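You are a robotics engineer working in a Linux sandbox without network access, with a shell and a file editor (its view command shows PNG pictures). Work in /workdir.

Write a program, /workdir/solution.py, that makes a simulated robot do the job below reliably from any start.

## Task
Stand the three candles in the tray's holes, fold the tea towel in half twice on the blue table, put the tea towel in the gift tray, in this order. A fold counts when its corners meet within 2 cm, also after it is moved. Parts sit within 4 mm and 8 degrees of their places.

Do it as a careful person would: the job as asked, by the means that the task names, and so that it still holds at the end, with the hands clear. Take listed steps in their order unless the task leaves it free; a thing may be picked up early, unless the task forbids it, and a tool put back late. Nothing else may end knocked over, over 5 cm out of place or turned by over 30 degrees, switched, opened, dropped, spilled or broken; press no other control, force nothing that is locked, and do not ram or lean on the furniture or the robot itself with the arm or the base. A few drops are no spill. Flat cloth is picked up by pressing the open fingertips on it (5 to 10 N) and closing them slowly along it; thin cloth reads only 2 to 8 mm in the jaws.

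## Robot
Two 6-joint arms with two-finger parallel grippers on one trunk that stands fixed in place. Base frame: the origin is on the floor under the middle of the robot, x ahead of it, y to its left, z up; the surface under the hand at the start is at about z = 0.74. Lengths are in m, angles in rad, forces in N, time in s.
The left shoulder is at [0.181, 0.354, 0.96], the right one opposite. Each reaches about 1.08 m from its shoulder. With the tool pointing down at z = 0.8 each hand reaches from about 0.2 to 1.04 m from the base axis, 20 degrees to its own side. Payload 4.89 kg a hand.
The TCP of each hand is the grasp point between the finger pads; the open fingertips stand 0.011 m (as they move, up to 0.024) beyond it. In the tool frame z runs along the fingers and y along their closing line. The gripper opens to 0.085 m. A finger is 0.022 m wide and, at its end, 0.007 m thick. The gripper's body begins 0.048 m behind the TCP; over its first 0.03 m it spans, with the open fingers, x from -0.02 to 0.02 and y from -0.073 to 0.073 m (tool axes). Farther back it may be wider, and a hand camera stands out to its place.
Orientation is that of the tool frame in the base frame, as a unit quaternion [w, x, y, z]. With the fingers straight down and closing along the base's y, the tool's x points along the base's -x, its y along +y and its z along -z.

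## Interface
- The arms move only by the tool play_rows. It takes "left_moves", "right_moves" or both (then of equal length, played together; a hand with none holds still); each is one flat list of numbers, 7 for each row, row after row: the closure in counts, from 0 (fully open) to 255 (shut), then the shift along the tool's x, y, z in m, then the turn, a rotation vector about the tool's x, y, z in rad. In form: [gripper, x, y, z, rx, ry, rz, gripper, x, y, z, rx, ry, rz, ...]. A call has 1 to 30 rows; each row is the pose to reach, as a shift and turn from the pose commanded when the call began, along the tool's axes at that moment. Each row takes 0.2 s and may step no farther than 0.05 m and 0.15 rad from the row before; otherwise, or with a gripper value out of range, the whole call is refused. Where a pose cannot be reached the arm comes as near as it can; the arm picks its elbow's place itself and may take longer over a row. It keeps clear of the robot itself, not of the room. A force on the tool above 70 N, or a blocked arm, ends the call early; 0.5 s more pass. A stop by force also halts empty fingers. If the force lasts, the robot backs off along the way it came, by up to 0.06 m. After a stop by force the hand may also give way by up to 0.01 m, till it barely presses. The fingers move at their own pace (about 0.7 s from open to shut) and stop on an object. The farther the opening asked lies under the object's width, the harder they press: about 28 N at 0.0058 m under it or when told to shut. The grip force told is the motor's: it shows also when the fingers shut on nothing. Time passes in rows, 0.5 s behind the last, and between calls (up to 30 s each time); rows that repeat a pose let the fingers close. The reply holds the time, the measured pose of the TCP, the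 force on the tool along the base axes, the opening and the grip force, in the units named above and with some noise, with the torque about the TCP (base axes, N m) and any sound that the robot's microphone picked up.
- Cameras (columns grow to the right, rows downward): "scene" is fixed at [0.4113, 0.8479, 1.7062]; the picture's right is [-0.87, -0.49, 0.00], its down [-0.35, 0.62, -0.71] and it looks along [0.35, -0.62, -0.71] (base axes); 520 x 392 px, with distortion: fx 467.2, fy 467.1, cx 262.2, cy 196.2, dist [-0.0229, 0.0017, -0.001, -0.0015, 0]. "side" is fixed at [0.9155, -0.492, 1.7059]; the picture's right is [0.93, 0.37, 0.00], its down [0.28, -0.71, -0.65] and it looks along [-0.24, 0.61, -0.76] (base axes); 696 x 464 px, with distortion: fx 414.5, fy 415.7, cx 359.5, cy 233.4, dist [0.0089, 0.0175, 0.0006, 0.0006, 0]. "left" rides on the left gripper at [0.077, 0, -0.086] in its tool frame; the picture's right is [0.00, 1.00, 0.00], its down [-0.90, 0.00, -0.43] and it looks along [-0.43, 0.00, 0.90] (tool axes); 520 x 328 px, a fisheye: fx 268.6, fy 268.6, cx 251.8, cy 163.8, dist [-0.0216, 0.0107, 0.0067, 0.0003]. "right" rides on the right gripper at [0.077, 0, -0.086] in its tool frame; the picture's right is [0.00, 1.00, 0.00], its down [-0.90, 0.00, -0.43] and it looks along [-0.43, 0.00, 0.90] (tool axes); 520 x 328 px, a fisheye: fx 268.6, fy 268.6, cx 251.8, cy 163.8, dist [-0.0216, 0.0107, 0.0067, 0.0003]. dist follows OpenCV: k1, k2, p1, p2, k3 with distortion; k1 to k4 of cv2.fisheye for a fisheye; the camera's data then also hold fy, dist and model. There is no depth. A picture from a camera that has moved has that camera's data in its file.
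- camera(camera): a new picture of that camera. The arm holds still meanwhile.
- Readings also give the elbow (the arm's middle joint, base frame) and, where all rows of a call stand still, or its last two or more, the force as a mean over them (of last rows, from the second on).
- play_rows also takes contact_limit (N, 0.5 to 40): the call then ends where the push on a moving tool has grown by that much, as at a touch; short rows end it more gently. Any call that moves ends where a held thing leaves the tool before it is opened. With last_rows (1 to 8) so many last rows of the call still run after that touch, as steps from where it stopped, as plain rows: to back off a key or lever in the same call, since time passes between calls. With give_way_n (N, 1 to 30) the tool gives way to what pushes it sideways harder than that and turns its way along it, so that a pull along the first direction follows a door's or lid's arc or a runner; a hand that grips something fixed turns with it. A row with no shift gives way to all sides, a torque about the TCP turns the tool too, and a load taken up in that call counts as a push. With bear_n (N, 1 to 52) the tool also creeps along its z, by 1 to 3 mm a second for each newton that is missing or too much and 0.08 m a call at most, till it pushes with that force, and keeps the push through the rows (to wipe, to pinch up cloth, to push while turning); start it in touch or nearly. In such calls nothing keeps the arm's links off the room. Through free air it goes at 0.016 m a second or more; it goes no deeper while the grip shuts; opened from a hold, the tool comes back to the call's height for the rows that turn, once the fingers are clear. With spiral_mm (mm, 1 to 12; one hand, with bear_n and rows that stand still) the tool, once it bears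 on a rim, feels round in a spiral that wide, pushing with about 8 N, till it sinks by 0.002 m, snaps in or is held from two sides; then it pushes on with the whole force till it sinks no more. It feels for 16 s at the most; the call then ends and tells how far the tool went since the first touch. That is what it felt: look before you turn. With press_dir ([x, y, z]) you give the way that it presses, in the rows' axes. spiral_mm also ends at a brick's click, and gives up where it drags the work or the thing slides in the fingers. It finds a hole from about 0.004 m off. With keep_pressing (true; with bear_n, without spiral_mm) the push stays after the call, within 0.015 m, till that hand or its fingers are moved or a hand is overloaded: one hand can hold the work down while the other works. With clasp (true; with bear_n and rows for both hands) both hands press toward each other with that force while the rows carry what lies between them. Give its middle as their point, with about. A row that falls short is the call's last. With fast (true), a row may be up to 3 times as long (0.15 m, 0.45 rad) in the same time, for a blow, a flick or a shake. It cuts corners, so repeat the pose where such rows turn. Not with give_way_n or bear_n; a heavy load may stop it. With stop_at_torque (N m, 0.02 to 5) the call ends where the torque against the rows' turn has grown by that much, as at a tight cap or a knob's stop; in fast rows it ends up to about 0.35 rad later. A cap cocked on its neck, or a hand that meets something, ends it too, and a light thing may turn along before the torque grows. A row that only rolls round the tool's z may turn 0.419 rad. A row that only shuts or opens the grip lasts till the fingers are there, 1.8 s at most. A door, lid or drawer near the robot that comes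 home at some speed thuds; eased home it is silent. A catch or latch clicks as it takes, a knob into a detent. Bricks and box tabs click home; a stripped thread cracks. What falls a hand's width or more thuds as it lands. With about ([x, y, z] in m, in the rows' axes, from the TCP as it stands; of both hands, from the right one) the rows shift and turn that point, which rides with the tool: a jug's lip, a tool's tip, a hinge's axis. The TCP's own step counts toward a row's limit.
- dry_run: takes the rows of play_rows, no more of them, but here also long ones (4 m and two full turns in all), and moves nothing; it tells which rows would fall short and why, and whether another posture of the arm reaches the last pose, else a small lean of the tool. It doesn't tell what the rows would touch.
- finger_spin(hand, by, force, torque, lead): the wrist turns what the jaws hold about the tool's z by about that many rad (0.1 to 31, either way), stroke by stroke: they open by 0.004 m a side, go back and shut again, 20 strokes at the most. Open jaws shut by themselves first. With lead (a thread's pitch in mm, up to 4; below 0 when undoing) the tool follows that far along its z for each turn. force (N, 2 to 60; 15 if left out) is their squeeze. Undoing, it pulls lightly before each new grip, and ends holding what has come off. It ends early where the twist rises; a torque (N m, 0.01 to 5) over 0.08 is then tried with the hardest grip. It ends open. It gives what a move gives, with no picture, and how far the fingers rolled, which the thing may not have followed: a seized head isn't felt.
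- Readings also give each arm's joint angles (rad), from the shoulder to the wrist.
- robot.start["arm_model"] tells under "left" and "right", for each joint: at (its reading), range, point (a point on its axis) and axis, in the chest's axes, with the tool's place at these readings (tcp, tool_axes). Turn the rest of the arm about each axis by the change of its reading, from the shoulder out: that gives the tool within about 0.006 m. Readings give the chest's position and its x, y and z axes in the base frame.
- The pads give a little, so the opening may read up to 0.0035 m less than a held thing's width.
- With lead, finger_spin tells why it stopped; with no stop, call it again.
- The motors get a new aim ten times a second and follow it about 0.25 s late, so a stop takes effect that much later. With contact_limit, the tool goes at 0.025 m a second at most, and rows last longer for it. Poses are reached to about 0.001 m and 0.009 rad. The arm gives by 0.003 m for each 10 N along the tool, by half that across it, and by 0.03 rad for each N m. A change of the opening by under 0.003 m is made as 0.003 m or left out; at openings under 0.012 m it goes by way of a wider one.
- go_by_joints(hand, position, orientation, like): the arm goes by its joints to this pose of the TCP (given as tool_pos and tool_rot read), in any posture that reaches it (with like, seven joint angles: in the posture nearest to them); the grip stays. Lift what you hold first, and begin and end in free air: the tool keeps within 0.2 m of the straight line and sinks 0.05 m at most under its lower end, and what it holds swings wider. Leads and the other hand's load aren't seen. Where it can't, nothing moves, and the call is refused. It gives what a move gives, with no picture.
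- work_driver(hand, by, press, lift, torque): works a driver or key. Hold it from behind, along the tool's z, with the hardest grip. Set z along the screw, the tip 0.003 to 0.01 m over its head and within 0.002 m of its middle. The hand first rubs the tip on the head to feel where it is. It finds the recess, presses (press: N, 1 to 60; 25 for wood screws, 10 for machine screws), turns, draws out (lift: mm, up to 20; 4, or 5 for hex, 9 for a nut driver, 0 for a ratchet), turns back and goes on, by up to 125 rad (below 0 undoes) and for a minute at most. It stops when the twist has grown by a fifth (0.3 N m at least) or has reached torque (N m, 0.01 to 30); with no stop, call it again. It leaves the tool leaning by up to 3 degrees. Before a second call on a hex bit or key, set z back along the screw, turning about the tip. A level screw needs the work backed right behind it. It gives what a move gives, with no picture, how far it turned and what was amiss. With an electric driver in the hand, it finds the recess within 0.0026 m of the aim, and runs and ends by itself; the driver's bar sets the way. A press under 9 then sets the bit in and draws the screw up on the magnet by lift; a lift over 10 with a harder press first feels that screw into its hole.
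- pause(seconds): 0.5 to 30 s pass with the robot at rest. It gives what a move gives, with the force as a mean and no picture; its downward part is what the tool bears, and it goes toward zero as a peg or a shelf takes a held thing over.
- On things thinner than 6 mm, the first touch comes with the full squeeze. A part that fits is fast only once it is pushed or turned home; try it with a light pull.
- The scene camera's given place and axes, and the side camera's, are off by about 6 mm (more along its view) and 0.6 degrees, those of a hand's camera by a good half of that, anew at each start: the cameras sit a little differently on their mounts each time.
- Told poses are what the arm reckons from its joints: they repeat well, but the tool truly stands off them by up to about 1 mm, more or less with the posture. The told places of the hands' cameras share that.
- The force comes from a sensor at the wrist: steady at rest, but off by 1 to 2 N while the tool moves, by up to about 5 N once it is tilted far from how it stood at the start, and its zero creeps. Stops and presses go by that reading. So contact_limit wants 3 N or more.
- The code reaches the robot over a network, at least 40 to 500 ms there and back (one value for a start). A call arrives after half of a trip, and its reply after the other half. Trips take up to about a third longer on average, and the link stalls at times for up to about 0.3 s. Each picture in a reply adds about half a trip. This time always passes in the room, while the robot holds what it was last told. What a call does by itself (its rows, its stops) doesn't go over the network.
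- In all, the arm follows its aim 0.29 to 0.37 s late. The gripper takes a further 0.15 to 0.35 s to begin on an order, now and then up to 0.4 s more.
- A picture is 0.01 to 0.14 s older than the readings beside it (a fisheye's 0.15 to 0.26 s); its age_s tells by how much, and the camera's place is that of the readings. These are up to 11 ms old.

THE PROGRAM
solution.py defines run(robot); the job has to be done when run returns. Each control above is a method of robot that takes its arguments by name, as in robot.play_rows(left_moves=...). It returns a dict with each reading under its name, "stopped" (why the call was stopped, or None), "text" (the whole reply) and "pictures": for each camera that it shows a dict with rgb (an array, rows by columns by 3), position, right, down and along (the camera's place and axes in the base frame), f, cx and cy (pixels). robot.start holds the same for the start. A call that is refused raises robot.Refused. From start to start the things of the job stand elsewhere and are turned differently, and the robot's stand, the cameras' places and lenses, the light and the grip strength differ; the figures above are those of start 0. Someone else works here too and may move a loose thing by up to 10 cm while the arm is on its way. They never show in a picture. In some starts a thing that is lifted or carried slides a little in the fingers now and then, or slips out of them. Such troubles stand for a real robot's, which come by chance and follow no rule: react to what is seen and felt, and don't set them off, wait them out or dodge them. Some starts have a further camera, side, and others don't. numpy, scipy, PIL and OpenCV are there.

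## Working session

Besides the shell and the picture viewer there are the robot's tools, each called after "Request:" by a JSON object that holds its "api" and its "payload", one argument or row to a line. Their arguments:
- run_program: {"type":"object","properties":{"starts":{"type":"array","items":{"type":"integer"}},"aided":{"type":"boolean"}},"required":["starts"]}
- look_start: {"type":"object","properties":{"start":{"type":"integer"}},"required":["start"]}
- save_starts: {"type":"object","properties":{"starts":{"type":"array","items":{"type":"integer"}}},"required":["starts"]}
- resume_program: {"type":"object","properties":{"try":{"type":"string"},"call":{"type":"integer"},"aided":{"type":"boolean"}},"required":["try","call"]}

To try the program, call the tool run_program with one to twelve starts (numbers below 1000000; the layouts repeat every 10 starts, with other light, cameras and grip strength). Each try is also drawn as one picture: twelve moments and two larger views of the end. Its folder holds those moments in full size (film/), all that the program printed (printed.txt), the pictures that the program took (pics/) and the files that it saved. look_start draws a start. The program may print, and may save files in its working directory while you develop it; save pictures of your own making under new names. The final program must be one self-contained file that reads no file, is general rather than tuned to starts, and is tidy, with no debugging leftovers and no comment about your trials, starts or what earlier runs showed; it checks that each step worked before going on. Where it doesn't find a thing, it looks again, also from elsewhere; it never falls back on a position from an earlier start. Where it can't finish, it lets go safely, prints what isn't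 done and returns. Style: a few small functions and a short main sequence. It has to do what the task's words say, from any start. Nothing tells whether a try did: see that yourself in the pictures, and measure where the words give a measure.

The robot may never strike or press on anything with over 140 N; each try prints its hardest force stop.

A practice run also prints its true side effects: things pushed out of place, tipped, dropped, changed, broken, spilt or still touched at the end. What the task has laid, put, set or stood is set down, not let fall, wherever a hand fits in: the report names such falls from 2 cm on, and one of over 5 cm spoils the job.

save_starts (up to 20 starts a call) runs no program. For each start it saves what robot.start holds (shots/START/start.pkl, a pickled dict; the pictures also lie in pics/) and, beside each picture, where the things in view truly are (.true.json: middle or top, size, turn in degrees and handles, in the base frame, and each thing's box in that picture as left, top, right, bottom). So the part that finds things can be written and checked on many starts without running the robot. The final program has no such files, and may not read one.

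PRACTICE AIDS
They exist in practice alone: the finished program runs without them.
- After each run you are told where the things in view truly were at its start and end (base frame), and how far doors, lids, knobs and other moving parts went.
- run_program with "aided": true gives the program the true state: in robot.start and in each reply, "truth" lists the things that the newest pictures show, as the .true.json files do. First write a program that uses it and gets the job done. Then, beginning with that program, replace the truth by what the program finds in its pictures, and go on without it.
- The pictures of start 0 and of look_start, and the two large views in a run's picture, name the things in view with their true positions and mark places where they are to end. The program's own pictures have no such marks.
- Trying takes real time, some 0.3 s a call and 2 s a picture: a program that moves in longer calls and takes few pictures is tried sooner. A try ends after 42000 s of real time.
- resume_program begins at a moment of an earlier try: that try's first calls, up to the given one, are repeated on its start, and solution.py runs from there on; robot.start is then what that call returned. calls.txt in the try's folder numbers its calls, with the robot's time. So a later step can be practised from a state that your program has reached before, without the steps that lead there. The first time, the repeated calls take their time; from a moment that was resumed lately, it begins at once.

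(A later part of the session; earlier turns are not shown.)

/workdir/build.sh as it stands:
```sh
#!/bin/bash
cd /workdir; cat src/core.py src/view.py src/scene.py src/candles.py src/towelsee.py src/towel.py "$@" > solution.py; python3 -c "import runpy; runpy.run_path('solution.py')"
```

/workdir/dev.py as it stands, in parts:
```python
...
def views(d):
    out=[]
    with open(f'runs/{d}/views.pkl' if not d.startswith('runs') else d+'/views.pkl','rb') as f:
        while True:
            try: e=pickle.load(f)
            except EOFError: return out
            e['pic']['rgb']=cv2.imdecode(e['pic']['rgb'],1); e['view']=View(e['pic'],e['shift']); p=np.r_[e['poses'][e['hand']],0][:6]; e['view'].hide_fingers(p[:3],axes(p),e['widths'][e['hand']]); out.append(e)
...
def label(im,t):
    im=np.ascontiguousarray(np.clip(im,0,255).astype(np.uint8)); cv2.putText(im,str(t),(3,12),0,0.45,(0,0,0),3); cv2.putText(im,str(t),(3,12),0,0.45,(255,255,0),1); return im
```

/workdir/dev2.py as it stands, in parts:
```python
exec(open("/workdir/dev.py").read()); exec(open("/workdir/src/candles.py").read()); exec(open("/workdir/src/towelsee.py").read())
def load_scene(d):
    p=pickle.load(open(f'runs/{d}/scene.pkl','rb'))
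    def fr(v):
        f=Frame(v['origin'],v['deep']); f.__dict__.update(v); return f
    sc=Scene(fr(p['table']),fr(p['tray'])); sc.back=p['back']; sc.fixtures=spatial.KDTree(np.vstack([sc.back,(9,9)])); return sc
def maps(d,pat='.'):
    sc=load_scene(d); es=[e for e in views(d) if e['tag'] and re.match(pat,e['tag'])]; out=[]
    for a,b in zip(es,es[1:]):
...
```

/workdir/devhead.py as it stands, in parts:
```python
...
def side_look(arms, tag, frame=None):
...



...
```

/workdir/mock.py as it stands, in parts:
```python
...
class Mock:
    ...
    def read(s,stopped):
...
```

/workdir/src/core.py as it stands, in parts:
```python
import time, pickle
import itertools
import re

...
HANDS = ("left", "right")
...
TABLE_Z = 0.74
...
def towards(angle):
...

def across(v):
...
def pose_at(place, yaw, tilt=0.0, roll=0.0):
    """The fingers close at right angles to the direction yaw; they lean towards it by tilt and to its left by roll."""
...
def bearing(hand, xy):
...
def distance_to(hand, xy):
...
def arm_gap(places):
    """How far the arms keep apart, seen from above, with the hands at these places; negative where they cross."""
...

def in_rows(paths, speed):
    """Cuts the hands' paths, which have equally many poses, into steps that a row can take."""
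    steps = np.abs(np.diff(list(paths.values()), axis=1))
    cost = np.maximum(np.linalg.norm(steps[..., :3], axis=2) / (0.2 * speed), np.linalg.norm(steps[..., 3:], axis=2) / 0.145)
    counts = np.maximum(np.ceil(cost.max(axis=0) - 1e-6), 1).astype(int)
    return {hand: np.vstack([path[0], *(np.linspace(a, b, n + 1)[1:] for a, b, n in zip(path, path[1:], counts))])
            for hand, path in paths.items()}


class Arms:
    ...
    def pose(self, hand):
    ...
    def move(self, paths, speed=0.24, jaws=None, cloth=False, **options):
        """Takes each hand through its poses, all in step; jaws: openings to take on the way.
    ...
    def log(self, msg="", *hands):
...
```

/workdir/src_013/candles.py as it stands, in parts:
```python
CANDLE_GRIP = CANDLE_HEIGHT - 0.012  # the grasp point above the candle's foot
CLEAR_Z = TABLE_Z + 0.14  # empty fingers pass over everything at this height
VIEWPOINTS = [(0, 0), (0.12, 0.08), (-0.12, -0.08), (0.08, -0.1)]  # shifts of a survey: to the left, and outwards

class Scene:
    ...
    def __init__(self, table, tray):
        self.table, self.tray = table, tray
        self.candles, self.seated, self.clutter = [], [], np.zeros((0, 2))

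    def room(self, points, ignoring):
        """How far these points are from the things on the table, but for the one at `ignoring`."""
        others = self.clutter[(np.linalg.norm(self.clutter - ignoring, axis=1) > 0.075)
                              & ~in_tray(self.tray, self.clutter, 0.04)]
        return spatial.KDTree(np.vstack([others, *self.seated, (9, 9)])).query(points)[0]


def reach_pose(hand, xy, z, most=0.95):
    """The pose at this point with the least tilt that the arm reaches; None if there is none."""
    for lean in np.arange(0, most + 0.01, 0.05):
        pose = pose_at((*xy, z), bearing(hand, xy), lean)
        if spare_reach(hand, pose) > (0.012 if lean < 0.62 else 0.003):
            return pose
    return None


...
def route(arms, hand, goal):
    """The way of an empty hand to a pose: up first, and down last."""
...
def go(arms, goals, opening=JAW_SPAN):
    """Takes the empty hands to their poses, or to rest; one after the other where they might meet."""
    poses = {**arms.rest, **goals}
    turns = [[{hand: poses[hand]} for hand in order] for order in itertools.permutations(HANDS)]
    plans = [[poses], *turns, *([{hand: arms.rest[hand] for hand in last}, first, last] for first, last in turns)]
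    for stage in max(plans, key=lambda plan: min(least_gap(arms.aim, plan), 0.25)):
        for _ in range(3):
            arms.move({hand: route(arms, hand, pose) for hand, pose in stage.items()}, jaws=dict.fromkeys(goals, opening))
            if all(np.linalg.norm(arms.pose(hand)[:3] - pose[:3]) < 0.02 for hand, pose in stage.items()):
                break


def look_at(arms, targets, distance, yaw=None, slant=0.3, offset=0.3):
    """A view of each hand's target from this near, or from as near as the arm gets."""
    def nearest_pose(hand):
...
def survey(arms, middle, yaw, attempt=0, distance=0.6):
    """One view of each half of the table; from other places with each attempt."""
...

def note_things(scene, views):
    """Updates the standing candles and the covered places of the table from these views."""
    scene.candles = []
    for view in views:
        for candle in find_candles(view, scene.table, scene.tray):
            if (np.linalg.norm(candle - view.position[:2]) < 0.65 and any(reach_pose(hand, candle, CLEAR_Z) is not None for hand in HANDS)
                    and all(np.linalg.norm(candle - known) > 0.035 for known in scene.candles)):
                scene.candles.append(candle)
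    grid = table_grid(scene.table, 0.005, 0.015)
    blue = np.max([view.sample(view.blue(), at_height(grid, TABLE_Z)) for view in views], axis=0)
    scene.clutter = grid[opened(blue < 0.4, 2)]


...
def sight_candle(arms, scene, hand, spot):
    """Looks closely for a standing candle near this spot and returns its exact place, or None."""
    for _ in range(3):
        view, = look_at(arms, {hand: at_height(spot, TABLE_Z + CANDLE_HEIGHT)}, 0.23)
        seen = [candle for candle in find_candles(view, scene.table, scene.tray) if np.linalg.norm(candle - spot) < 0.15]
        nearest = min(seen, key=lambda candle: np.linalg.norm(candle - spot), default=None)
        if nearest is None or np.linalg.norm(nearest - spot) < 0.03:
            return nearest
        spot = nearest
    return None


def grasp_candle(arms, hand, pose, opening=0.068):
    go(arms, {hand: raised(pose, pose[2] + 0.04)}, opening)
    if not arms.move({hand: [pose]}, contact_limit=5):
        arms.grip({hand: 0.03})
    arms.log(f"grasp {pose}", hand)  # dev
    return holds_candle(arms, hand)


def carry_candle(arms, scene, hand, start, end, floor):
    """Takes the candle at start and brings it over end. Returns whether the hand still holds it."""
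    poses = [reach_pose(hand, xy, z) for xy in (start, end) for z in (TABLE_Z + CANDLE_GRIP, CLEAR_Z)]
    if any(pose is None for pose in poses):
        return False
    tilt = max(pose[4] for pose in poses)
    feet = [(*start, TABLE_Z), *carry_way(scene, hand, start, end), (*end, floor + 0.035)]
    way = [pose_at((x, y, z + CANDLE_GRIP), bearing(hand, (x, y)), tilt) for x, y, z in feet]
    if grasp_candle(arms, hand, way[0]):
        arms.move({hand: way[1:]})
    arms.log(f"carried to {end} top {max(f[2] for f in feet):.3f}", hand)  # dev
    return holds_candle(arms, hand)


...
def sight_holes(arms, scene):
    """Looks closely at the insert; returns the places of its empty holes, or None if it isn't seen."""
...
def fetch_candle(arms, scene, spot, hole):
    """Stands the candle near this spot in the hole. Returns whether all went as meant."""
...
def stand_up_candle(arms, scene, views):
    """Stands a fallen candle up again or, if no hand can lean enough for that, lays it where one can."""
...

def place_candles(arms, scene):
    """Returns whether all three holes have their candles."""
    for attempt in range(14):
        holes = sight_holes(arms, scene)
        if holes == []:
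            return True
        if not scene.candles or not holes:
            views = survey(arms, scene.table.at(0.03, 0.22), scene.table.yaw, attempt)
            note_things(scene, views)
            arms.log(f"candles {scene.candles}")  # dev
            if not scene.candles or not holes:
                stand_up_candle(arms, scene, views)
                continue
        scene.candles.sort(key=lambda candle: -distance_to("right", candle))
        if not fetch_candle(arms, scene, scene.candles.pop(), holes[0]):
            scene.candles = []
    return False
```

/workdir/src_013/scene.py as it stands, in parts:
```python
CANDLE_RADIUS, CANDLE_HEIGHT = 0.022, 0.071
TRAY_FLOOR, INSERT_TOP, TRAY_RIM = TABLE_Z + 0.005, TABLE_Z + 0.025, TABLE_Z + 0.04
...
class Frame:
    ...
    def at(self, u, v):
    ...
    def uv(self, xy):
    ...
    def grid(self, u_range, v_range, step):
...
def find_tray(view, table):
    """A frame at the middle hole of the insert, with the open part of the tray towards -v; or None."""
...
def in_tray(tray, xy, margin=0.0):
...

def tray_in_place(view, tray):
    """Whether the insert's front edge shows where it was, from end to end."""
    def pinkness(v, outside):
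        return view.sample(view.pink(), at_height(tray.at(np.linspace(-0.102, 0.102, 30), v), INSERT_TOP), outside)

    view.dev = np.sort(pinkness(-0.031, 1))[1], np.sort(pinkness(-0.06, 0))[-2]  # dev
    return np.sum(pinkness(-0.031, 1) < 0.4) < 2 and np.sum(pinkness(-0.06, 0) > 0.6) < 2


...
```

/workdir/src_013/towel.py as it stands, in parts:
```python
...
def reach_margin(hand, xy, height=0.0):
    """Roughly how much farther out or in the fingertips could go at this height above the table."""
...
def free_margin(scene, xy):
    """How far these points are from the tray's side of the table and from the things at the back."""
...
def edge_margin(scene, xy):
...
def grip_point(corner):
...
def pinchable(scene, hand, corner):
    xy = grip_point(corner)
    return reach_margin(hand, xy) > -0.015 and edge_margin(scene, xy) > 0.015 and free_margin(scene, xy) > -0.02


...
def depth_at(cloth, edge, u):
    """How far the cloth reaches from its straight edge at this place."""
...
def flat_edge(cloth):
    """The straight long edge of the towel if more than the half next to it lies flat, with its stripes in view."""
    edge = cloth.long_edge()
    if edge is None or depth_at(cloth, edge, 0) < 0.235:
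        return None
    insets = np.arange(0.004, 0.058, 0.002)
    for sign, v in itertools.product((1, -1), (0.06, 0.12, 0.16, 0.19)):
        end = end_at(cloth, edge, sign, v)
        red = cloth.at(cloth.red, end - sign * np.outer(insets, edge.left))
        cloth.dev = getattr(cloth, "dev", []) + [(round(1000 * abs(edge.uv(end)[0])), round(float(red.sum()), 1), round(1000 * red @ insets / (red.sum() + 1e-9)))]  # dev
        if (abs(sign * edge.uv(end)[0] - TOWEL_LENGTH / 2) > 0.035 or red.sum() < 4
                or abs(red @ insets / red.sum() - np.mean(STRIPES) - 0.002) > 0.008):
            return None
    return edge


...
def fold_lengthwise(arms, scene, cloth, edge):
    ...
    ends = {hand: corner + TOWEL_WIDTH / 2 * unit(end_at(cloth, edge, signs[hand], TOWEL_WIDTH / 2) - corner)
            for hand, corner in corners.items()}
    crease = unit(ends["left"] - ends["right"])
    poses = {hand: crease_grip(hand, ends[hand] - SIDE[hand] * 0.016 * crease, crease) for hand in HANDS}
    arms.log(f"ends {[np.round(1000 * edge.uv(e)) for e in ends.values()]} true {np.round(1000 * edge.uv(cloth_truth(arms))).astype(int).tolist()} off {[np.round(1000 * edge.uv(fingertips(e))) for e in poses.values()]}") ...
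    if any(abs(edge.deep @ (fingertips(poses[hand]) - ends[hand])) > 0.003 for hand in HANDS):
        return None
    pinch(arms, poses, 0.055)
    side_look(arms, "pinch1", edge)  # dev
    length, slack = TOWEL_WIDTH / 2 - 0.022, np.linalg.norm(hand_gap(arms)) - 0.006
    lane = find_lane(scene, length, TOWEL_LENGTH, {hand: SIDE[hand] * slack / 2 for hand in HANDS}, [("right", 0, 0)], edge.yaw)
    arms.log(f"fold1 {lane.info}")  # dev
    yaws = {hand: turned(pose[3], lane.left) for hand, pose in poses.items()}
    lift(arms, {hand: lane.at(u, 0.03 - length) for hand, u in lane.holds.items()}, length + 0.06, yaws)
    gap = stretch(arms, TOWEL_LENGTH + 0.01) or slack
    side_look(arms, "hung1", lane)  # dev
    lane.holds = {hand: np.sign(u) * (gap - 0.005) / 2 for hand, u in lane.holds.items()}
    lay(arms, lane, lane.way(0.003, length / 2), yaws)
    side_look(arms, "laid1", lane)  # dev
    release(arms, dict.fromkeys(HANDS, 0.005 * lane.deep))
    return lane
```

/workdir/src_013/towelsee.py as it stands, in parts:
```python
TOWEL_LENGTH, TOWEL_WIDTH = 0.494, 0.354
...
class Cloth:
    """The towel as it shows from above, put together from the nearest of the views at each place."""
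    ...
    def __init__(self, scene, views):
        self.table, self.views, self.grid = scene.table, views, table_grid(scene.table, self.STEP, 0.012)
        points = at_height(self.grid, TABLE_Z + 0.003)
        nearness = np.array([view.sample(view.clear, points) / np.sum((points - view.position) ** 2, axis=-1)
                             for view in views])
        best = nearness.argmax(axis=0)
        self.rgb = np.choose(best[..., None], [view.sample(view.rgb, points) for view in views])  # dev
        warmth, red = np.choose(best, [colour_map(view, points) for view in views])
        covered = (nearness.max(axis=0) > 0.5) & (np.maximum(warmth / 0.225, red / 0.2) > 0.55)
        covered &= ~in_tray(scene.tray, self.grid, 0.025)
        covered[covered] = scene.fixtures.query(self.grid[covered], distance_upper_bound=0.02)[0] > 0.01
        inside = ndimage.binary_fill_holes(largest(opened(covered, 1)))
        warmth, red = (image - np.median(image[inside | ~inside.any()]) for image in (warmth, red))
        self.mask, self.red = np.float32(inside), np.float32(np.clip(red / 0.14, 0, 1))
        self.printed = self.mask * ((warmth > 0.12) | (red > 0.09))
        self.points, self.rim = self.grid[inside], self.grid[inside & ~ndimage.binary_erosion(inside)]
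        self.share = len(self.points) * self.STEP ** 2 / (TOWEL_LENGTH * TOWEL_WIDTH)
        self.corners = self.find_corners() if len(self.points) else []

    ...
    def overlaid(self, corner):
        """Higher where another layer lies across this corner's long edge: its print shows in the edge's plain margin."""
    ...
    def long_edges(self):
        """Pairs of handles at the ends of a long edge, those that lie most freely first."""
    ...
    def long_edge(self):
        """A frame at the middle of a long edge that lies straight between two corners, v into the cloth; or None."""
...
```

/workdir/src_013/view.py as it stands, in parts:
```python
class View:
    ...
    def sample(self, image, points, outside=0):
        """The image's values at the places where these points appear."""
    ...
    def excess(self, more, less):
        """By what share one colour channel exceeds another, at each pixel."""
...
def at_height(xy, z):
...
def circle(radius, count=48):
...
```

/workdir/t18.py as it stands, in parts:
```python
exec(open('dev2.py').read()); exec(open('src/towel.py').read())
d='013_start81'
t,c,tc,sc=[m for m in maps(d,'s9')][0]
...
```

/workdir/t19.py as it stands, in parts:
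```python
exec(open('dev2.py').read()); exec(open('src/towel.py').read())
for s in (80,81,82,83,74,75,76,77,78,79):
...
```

View /workdir/pics/m.png

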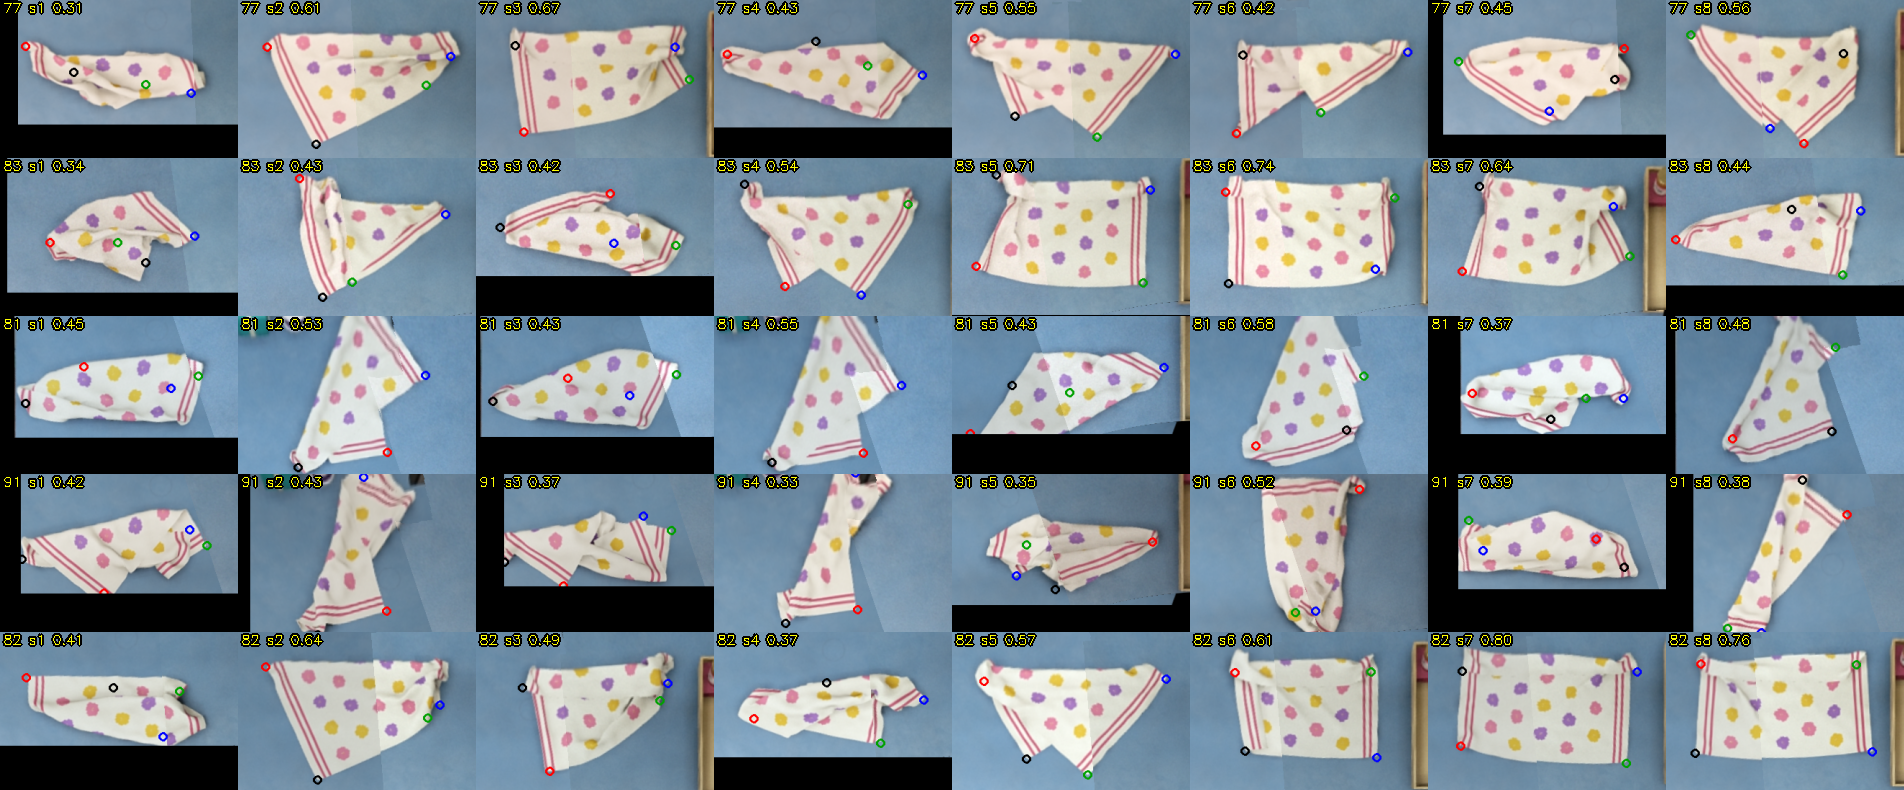

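```bash
cd /workdir && cat > t20.py <<'EOF'
exec(open('dev2.py').read()); exec(open('src/towel.py').read())
for d,tags in (('013_start81','s[246]$'),('013_start91','s[28]$'),('013_start77','s[35]$'),('013_start83','s[57]$')):
  for t,c,tc,sc in maps(d,tags):
    T=sc.table; print(d,t,'true',np.round(T.uv(tc),2).tolist(),'z',np.round(1000*(tc[:,2]-.741)))
    idx=lambda k:int(np.linalg.norm(tc[:,:2]-k.place,axis=1).argmin())
    for a,b in c.long_edges():
        s=f"   {idx(a)}({a.likeness:.2f} ov {c.overlaid(a):.2f})-{idx(b)}({b.likeness:.2f})"
        for g in (dict(zip(HANDS,(a,b))),dict(zip(HANDS,(b,a)))):
            xy={h:grip_point(k) for h,k in g.items()}
            s+=f" | gap {arm_gap(xy):.2f} "+' '.join(f"{h[0]}:r{reach_margin(h,p):.2f} e{edge_margin(sc,p):.2f} f{free_margin(sc,p):.2f}" for h,p in xy.items())
        print(s)
EOF
python3 t20.py
```

```text
013_start81 s2 true [[0.17, 0.23], [0.23, 0.63], [0.07, 0.45], [0.42, 0.19]] z [0. 0. 2. 0.]
   2(0.96 ov 0.04)-3(0.46) | gap -0.37 l:r-0.25 e0.25 f0.29 r:r0.18 e0.21 f0.59 | gap 0.36 l:r-0.02 e0.21 f0.59 r:r0.23 e0.25 f0.29
   0(0.91 ov 0.10)-1(0.35) | gap 0.13 l:r-0.05 e0.24 f0.39 r:r-0.02 e0.06 f0.45 | gap 0.02 l:r-0.43 e0.06 f0.45 r:r0.31 e0.24 f0.39
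013_start81 s4 true [[0.19, 0.22], [0.25, 0.62], [0.08, 0.41], [0.44, 0.19]] z [0. 2. 4. 0.]
   2(0.97 ov 0.03)-3(0.53) | gap -0.35 l:r-0.21 e0.28 f0.31 r:r0.16 e0.20 f0.61 | gap 0.36 l:r-0.02 e0.20 f0.61 r:r0.25 e0.28 f0.31
   0(0.95 ov 0.08)-1(0.28) | gap 0.14 l:r-0.03 e0.23 f0.41 r:r-0.02 e0.06 f0.45 | gap 0.01 l:r-0.43 e0.06 f0.45 r:r0.31 e0.23 f0.41
013_start81 s6 true [[0.42, 0.17], [0.12, 0.37], [0.28, 0.62], [0.17, 0.22]] z [0. 0. 0. 0.]
013_start91 s2 true [[0.26, 0.22], [0.3, 0.63], [0.32, 0.6], [0.45, 0.16]] z [ 0.  2. 13.  0.]
   0(0.98 ov 0.03)-2(0.26) | gap 0.15 l:r-0.04 e0.23 f0.48 r:r-0.02 e0.11 f0.05 | gap -0.02 l:r-0.39 e0.11 f0.05 r:r0.25 e0.23 f0.48
013_start91 s8 true [[0.21, 0.45], [0.54, 0.13], [0.45, 0.12], [0.34, 0.55]] z [3. 0. 0. 1.]
   0(0.73 ov 0.07)-2(0.74) | gap -0.37 l:r-0.23 e0.27 f0.43 r:r0.15 e0.13 f0.66 | gap 0.34 l:r0.04 e0.13 f0.66 r:r0.15 e0.27 f0.43
   2(0.74 ov 0.39)-3(0.25) | gap 0.33 l:r0.04 e0.13 f0.66 r:r-0.02 e0.13 f0.03 | gap -0.19 l:r-0.37 e0.13 f0.03 r:r0.15 e0.13 f0.66
013_start77 s3 true [[0.29, 0.11], [-0.17, 0.26], [-0.13, 0.35], [0.31, 0.35]] z [2. 0. 0. 2.]
013_start77 s5 true [[0.42, 0.38], [0.08, 0.1], [-0.14, 0.33], [0.31, 0.16]] z [0. 0. 0. 0.]
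   3(0.91 ov 0.12)-2(0.60) | gap 0.41 l:r0.25 e0.18 f0.48 r:r0.10 e0.32 f0.08 | gap -0.41 l:r-0.05 e0.32 f0.08 r:r0.04 e0.18 f0.48
   1(0.79 ov 0.18)-0(0.41) | gap -0.15 l:r0.21 e0.13 f0.26 r:r-0.16 e0.24 f0.58 | gap 0.31 l:r0.10 e0.24 f0.58 r:r0.21 e0.13 f0.26
013_start83 s5 true [[0.35, 0.15], [-0.12, 0.1], [-0.14, 0.36], [0.29, 0.4]] z [ 0. 14.  1.  0.]
   1(0.70 ov 0.17)-0(0.56) | gap -0.38 l:r0.25 e0.12 f0.08 r:r-0.01 e0.15 f0.49 | gap 0.39 l:r0.36 e0.15 f0.49 r:r0.28 e0.12 f0.08
013_start83 s7 true [[0.29, 0.16], [-0.18, 0.2], [-0.13, 0.34], [0.24, 0.39]] z [4. 8. 0. 0.]
```

```bash
cd /workdir && cat > t21.py <<'EOF'
exec(open('dev2.py').read())
ims=[];a=[];b=[]
for d in ['016_start76']+[f'013_start{s}' for s in (82,78,80,90,75,79)]:
    sc=load_scene(d)
    for e in [e for e in views(d) if e['tag']=='tray'][:1]:
        v=e['view']; tray=find_tray(v,sc.table) or sc.tray
        g=at_height(tray.grid((-0.13,0.13),(-0.35,0.0),0.0012),TRAY_FLOOR+0.004)
        rgb=v.sample(v.rgb,g); ims.append(label(rgb[::-1,::-1],d[9:]))
        a.append(v.sample(v.excess('g','b'),g)[::-1,::-1]*600+50); b.append(v.sample(v.excess('r','b'),g)[::-1,::-1]*600+50)
grid(ims+a,7)
EOF
python3 t21.py
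```

```text
(no output)
```

View /workdir/pics/m.png

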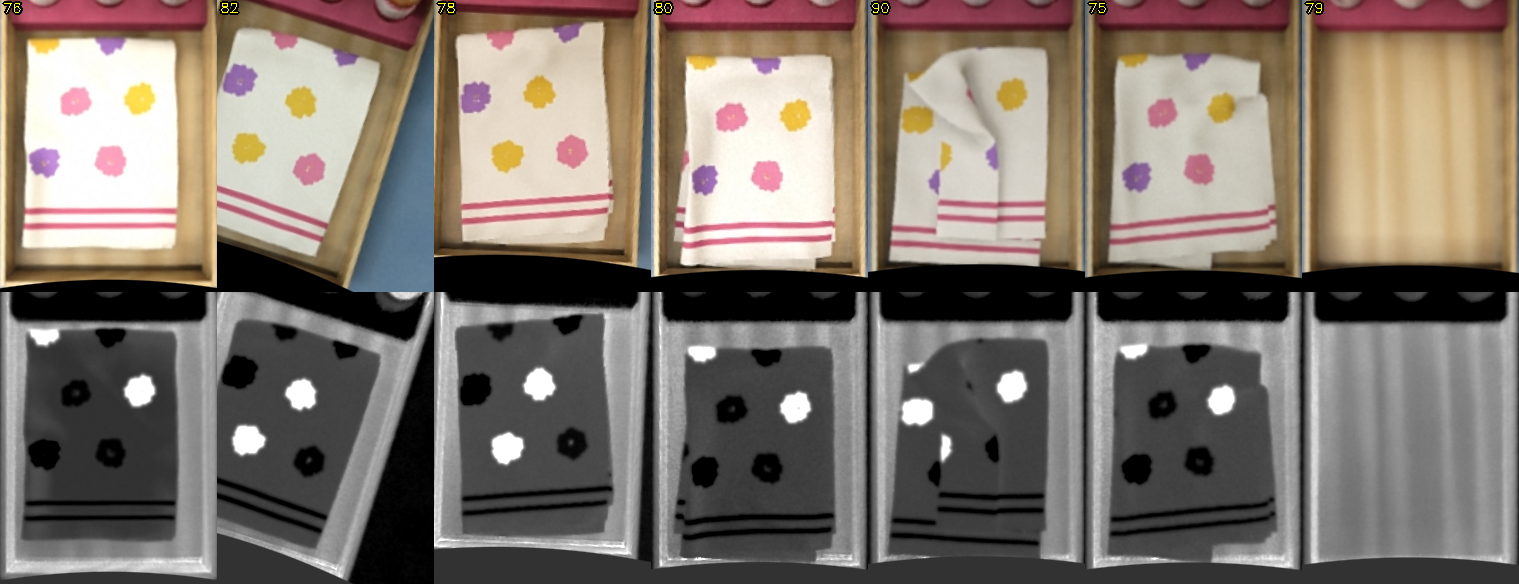

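```bash
cd /workdir && python3 - <<'EOF'
def sub(f,*pairs):
    s=open(f).read()
    for a,b in pairs:
        assert s.count(a)==1,(f,a,s.count(a))
        s=s.replace(a,b)
    open(f,'w').write(s)
sub('src/core.py',
('import itertools\n','import contextlib\nimport itertools\n'),
('def in_rows(paths','''class Stuck(Exception):
    """An empty hand didn't get to where it was sent."""


def in_rows(paths'''))
sub('src/candles.py',
('''        self.candles, self.seated, self.clutter = [], [], np.zeros((0, 2))
''','''        self.candles, self.seated, self.neighbours, self.clutter = [], [], [], np.zeros((0, 2))
        self.fixtures = None
'''),
('''        return spatial.KDTree(np.vstack([others, *self.seated, (9, 9)])).query(points)[0]''',
'''        rims = [candle + circle(CANDLE_RADIUS) for candle in self.neighbours]
        return spatial.KDTree(np.vstack([others, *rims, *self.seated, FAR_AWAY])).query(points)[0]'''),
('VIEWPOINTS = [','FAR_AWAY = (9, 9)\nVIEWPOINTS = ['),
('def reach_pose(hand, xy, z, most=0.95):','def reach_pose(hand, xy, z, most=0.95, turn=0.0):'),
('pose = pose_at((*xy, z), bearing(hand, xy), lean)','pose = pose_at((*xy, z), bearing(hand, xy) + turn, lean)'),
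('''        for _ in range(3):
            arms.move({hand: route(arms, hand, pose) for hand, pose in stage.items()}, jaws=dict.fromkeys(goals, opening))
            if all(np.linalg.norm(arms.pose(hand)[:3] - pose[:3]) < 0.02 for hand, pose in stage.items()):
                break
''','''        for _ in range(3):
            arms.move({hand: route(arms, hand, pose) for hand, pose in stage.items()}, jaws=dict.fromkeys(goals, opening))
            if all(np.linalg.norm(arms.pose(hand)[:3] - pose[:3]) < 0.025 for hand, pose in stage.items()):
                break
        else:
            arms.log("STUCK")  # dev
            raise Stuck
'''),
('''            note_things(scene, views)
            return scene''','''            note_things(scene, views)
            back = scene.clutter[table.uv(scene.clutter)[:, 1] > table.depth - 0.15]
            scene.fixtures = spatial.KDTree(np.vstack([back, FAR_AWAY]))
            pickle.dump(dict(table=vars(scene.table), tray=vars(scene.tray), back=back), open("scene.pkl", "wb"))  # dev
            return scene'''),
('''        nearest = min(seen, key=lambda candle: np.linalg.norm(candle - spot), default=None)
        if nearest is None or np.linalg.norm(nearest - spot) < 0.03:
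            return nearest
''','''        nearest, *scene.neighbours = sorted(seen, key=lambda candle: np.linalg.norm(candle - spot)) or [None]
        if nearest is None or np.linalg.norm(nearest - spot) < 0.03:
            return nearest
'''),
('''def grasp_candle(''','''def grip_turn(scene, hand, spot):
    """How far the hand is to turn from the arm's direction so that its fingers pass the candles nearby."""
    def room(turn):
        fingers = spot + np.outer([-0.04, 0.04], across(towards(bearing(hand, spot) + turn)))
        return spatial.distance.cdist(fingers, [*scene.neighbours, FAR_AWAY]).min()

    turns = [turn for turn in (0, 0.4, -0.4, 0.8, -0.8, 1.2, -1.2) if reach_pose(hand, spot, CLEAR_Z, turn=turn) is not None]
    return max(turns, key=lambda turn: min(room(turn), 0.044), default=0)


def grasp_candle('''),
('''    poses = [reach_pose(hand, xy, z) for xy in (start, end) for z in (TABLE_Z + CANDLE_GRIP, CLEAR_Z)]
''','''    turn = grip_turn(scene, hand, start)
    poses = [reach_pose(hand, xy, z, turn=by) for xy, by in ((start, turn), (end, 0)) for z in (TABLE_Z + CANDLE_GRIP, CLEAR_Z)]
'''),
('''    way = [pose_at((x, y, z + CANDLE_GRIP), bearing(hand, (x, y)), tilt) for x, y, z in feet]
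''','''    turns = np.interp(range(len(feet)), [2, len(feet) - 0.99], [turn, 0])
    way = [pose_at((x, y, z + CANDLE_GRIP), bearing(hand, (x, y)) + by, tilt) for (x, y, z), by in zip(feet, turns)]
'''))
s=open('src/candles.py').read()
s=s[:s.index('def place_candles')]+'''def place_candle(arms, scene, holes, attempt):
    """One try at filling the first of these holes; it looks for the candles first if none are known."""
    if not scene.candles or not holes:
        views = survey(arms, scene.table.at(0.03, 0.22), scene.table.yaw, attempt)
        note_things(scene, views)
        arms.log(f"candles {scene.candles}")  # dev
        if not scene.candles or not holes:
            stand_up_candle(arms, scene, views)
            return
    scene.candles.sort(key=lambda candle: -distance_to("right", candle))
    if not fetch_candle(arms, scene, scene.candles.pop(), holes[0]):
        scene.candles = []


def place_candles(arms, scene):
    """Returns whether all three holes have their candles."""
    for attempt in range(16):
        with contextlib.suppress(Stuck):
            holes = sight_holes(arms, scene)
            if holes == []:
                return True
            place_candle(arms, scene, holes, attempt)
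    return False
'''
open('src/candles.py','w').write(s)
sub('src/scene.py',('''def tray_in_place(''','''def on_tray_floor(tray, xy):
    u, v = np.moveaxis(tray.uv(xy), -1, 0)
    return (np.abs(u) < 0.11) & (v < -0.046) & (v > -0.328)


def tray_in_place('''))
sub('src/towelsee.py',
('''        covered &= ~in_tray(scene.tray, self.grid, 0.025)
''','''        yellow = np.choose(best, [view.sample(view.excess("g", "b"), points) for view in views])
        covered &= ~in_tray(scene.tray, self.grid, 0.025) | (on_tray_floor(scene.tray, self.grid) & (np.abs(yellow - 0.21) > 0.115))
'''))
sub('src/towel.py',
('reach_margin(hand, xy) > -0.015 and','reach_margin(hand, xy) > -0.03 and'),
('for sign, v in itertools.product((1, -1), (0.06, 0.12, 0.16, 0.19)):','for sign, v in itertools.product((1, -1), (0.06, 0.12, 0.16, 0.19, 0.21)):'),
('length, slack = TOWEL_WIDTH / 2 - 0.022,','length, slack = TOWEL_WIDTH / 2 - 0.005,'),
('    side_look(arms, "pinch1", edge)  # dev\n',''),
('    side_look(arms, "hung1", lane)  # dev\n',''),
('    side_look(arms, "laid1", lane)  # dev\n',''))
EOF
cat > t22.py <<'EOF'
exec(open('dev2.py').read()); exec(open('src/towel.py').read())
for s in (74,75,76,78,79,80,82,90,83,77):
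    d=f'013_start{s}'
    for t,c,tc,sc in maps(d,'s[0-9]+$|flat'):
        e=c.long_edge()
        if e is not None and c.share>0.6:
            r=flat_edge(c); print(s,t,f"{c.share:.2f}",bool(r),[round(1000*depth_at(c,e,u)) for u in (-.19,0,.19)], sorted(np.round(1000*e.uv(tc))[:,1])[2:], getattr(c,'dev',[])[-1:])
EOF
python3 t22.py
python3 - <<'EOF'
exec(open('dev2.py').read())
# colour of wood floor and white cloth over many starts
W=[];C=[]
for d in sorted(glob.glob('runs/01[13]_start*')):
    d=d[5:]
    try: sc=load_scene(d)
    except Exception: continue
    es=views(d)
    v=es[2]['view']; g=at_height(sc.tray.grid((-0.1,0.1),(-0.2,-0.06),0.004),TRAY_FLOOR); ok=v.sample(v.clear,g)>0.99
    w=v.sample(v.excess('g','b'),g)[ok]
    e=[e for e in es if e['tag']=='s2' and e['hand']=='right']
    if not e or not ok.any(): continue
    c=Cloth(sc,[e[0]['view']]); v=e[0]['view']; y=v.sample(v.excess('g','b'),at_height(c.points,TABLE_Z))
    print(d,'wood',np.round(np.percentile(w,[2,50,98]),2),'cloth',np.round(np.percentile(y,[50,80,99]),2))
EOF
```

```text
74 s2 0.70 False [131, 243, 332] [np.float64(71.0), np.float64(335.0)] [(150, 5.3, 28)]
74 s3 0.85 True [314, 292, 291] [np.float64(237.0), np.float64(329.0)] [(239, 11.1, 30)]
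74 flat 0.84 True [316, 293, 291] [np.float64(237.0), np.float64(327.0)] [(239, 10.5, 30)]
75 s6 0.81 True [295, 270, 275] [np.float64(255.0), np.float64(255.0)] [(221, 11.1, 30)]
75 s7 0.82 True [315, 282, 259] [np.float64(206.0), np.float64(309.0)] [(234, 11.3, 31)]
75 flat 0.82 True [315, 288, 254] [np.float64(204.0), np.float64(305.0)] [(235, 10.1, 30)]
76 s3 0.82 True [315, 293, 283] [np.float64(241.0), np.float64(281.0)] [(234, 9.6, 29)]
76 flat 0.79 False [314, 203, 280] [np.float64(239.0), np.float64(277.0)] []
78 s5 0.77 True [269, 270, 284] [np.float64(210.0), np.float64(252.0)] [(235, 9.7, 28)]
78 flat 0.75 False [269, 217, 280] [np.float64(212.0), np.float64(250.0)] []
78 s6 0.79 True [295, 277, 269] [np.float64(254.0), np.float64(255.0)] [(225, 11.7, 30)]
78 flat 0.79 True [298, 276, 268] [np.float64(253.0), np.float64(257.0)] [(226, 10.7, 30)]
79 s3 0.80 True [289, 276, 274] [np.float64(241.0), np.float64(273.0)] [(227, 10.1, 30)]
79 flat 0.78 True [287, 245, 276] [np.float64(243.0), np.float64(269.0)] [(229, 10.4, 30)]
80 s5 0.80 True [300, 271, 275] [np.float64(246.0), np.float64(255.0)] [(242, 10.4, 30)]
80 flat 0.79 True [300, 270, 267] [np.float64(242.0), np.float64(252.0)] [(241, 10.5, 30)]
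82 s8 0.76 True [274, 270, 261] [np.float64(239.0), np.float64(250.0)] [(235, 11.8, 31)]
82 flat 0.74 False [272, 215, 255] [np.float64(241.0), np.float64(248.0)] []
90 s3 0.76 True [283, 263, 281] [np.float64(226.0), np.float64(246.0)] [(220, 11.4, 30)]
90 flat 0.76 True [283, 262, 279] [np.float64(228.0), np.float64(247.0)] [(222, 10.2, 29)]
77 s2 0.61 False [99, 214, 312] [np.float64(6.0), np.float64(299.0)] []
011_start61 wood [0.11 0.14 0.19] cloth [0.03 0.03 0.4 ]
011_start63 wood [0.12 0.15 0.18] cloth [0.03 0.03 0.41]
011_start64 wood [-0.1  -0.07  0.26] cloth [0.03 0.04 0.49]
011_start65 wood [0.13 0.16 0.2 ] cloth [0.04 0.04 0.46]
011_start66 wood [0.13 0.15 0.19] cloth [0.03 0.04 0.48]
011_start67 wood [0.14 0.17 0.21] cloth [0.04 0.04 0.46]
011_start68 wood [0.13 0.16 0.2 ] cloth [0.03 0.04 0.43]
011_start69 wood [0.13 0.16 0.2 ] cloth [0.04 0.05 0.46]
011_start70 wood [0.12 0.15 0.19] cloth [0.02 0.03 0.45]
011_start71 wood [0.1  0.13 0.17] cloth [0.01 0.02 0.38]
011_start72 wood [0.11 0.14 0.18] cloth [0.02 0.02 0.43]
011_start73 wood [0.13 0.15 0.19] cloth [0.03 0.03 0.46]
013_start74 wood [0.13 0.16 0.2 ] cloth [0.03 0.03 0.47]
013_start75 wood [0.12 0.15 0.19] cloth [0.03 0.04 0.46]
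013_start76 wood [0.12 0.15 0.18] cloth [0.02 0.03 0.44]
013_start77 wood [0.15 0.18 0.22] cloth [0.04 0.05 0.47]
013_start78 wood [0.14 0.17 0.21] cloth [0.04 0.06 0.36]
013_start79 wood [0.12 0.14 0.18] cloth [0.03 0.03 0.42]
013_start80 wood [0.12 0.15 0.19] cloth [0.02 0.02 0.44]
013_start81 wood [0.07 0.1  0.15] cloth [-0.    0.01  0.37]
013_start82 wood [0.11 0.14 0.18] cloth [0.02 0.03 0.45]
013_start83 wood [0.13 0.16 0.19] cloth [0.03 0.04 0.38]
013_start90 wood [0.12 0.15 0.18] cloth [0.02 0.02 0.45]
013_start91 wood [0.11 0.14 0.19] cloth [0.03 0.03 0.36]
```

```bash
cd /workdir && ls && ls src && wc -l src/*.py fold2.py devhead.py && cat build.sh && nproc
```

```text
brief.py
build.sh
dev.py
dev2.py
devhead.py
exp.py
exp_013.py
exp_m.py
exp_probe.py
exp_r1.py
fold2.py
kin_check.py
mkscenes.py
mock.py
mont.py
pics
rig.py
runs
scenes.py
shots
solution.py
src
src_011
src_013
stages.py
start0
t1.py
t10.py
t11.py
t12.py
t13.py
t14.py
t15.py
t16.py
t17.py
t18.py
t19.py
t2.py
t20.py
t21.py
t22.py
t3.py
t4.py
t5.py
t6.py
t7.py
t8.py
t9.py
candles.py
core.py
scene.py
towel.py
towelsee.py
view.py
  334 src/candles.py
  235 src/core.py
  180 src/scene.py
  332 src/towel.py
  132 src/towelsee.py
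  112 src/view.py
  121 fold2.py
   49 devhead.py
 1495 total
#!/bin/bash
cd /workdir; cat src/core.py src/view.py src/scene.py src/candles.py src/towelsee.py src/towel.py "$@" > solution.py; python3 -c "import runpy; runpy.run_path('solution.py')"
2
```

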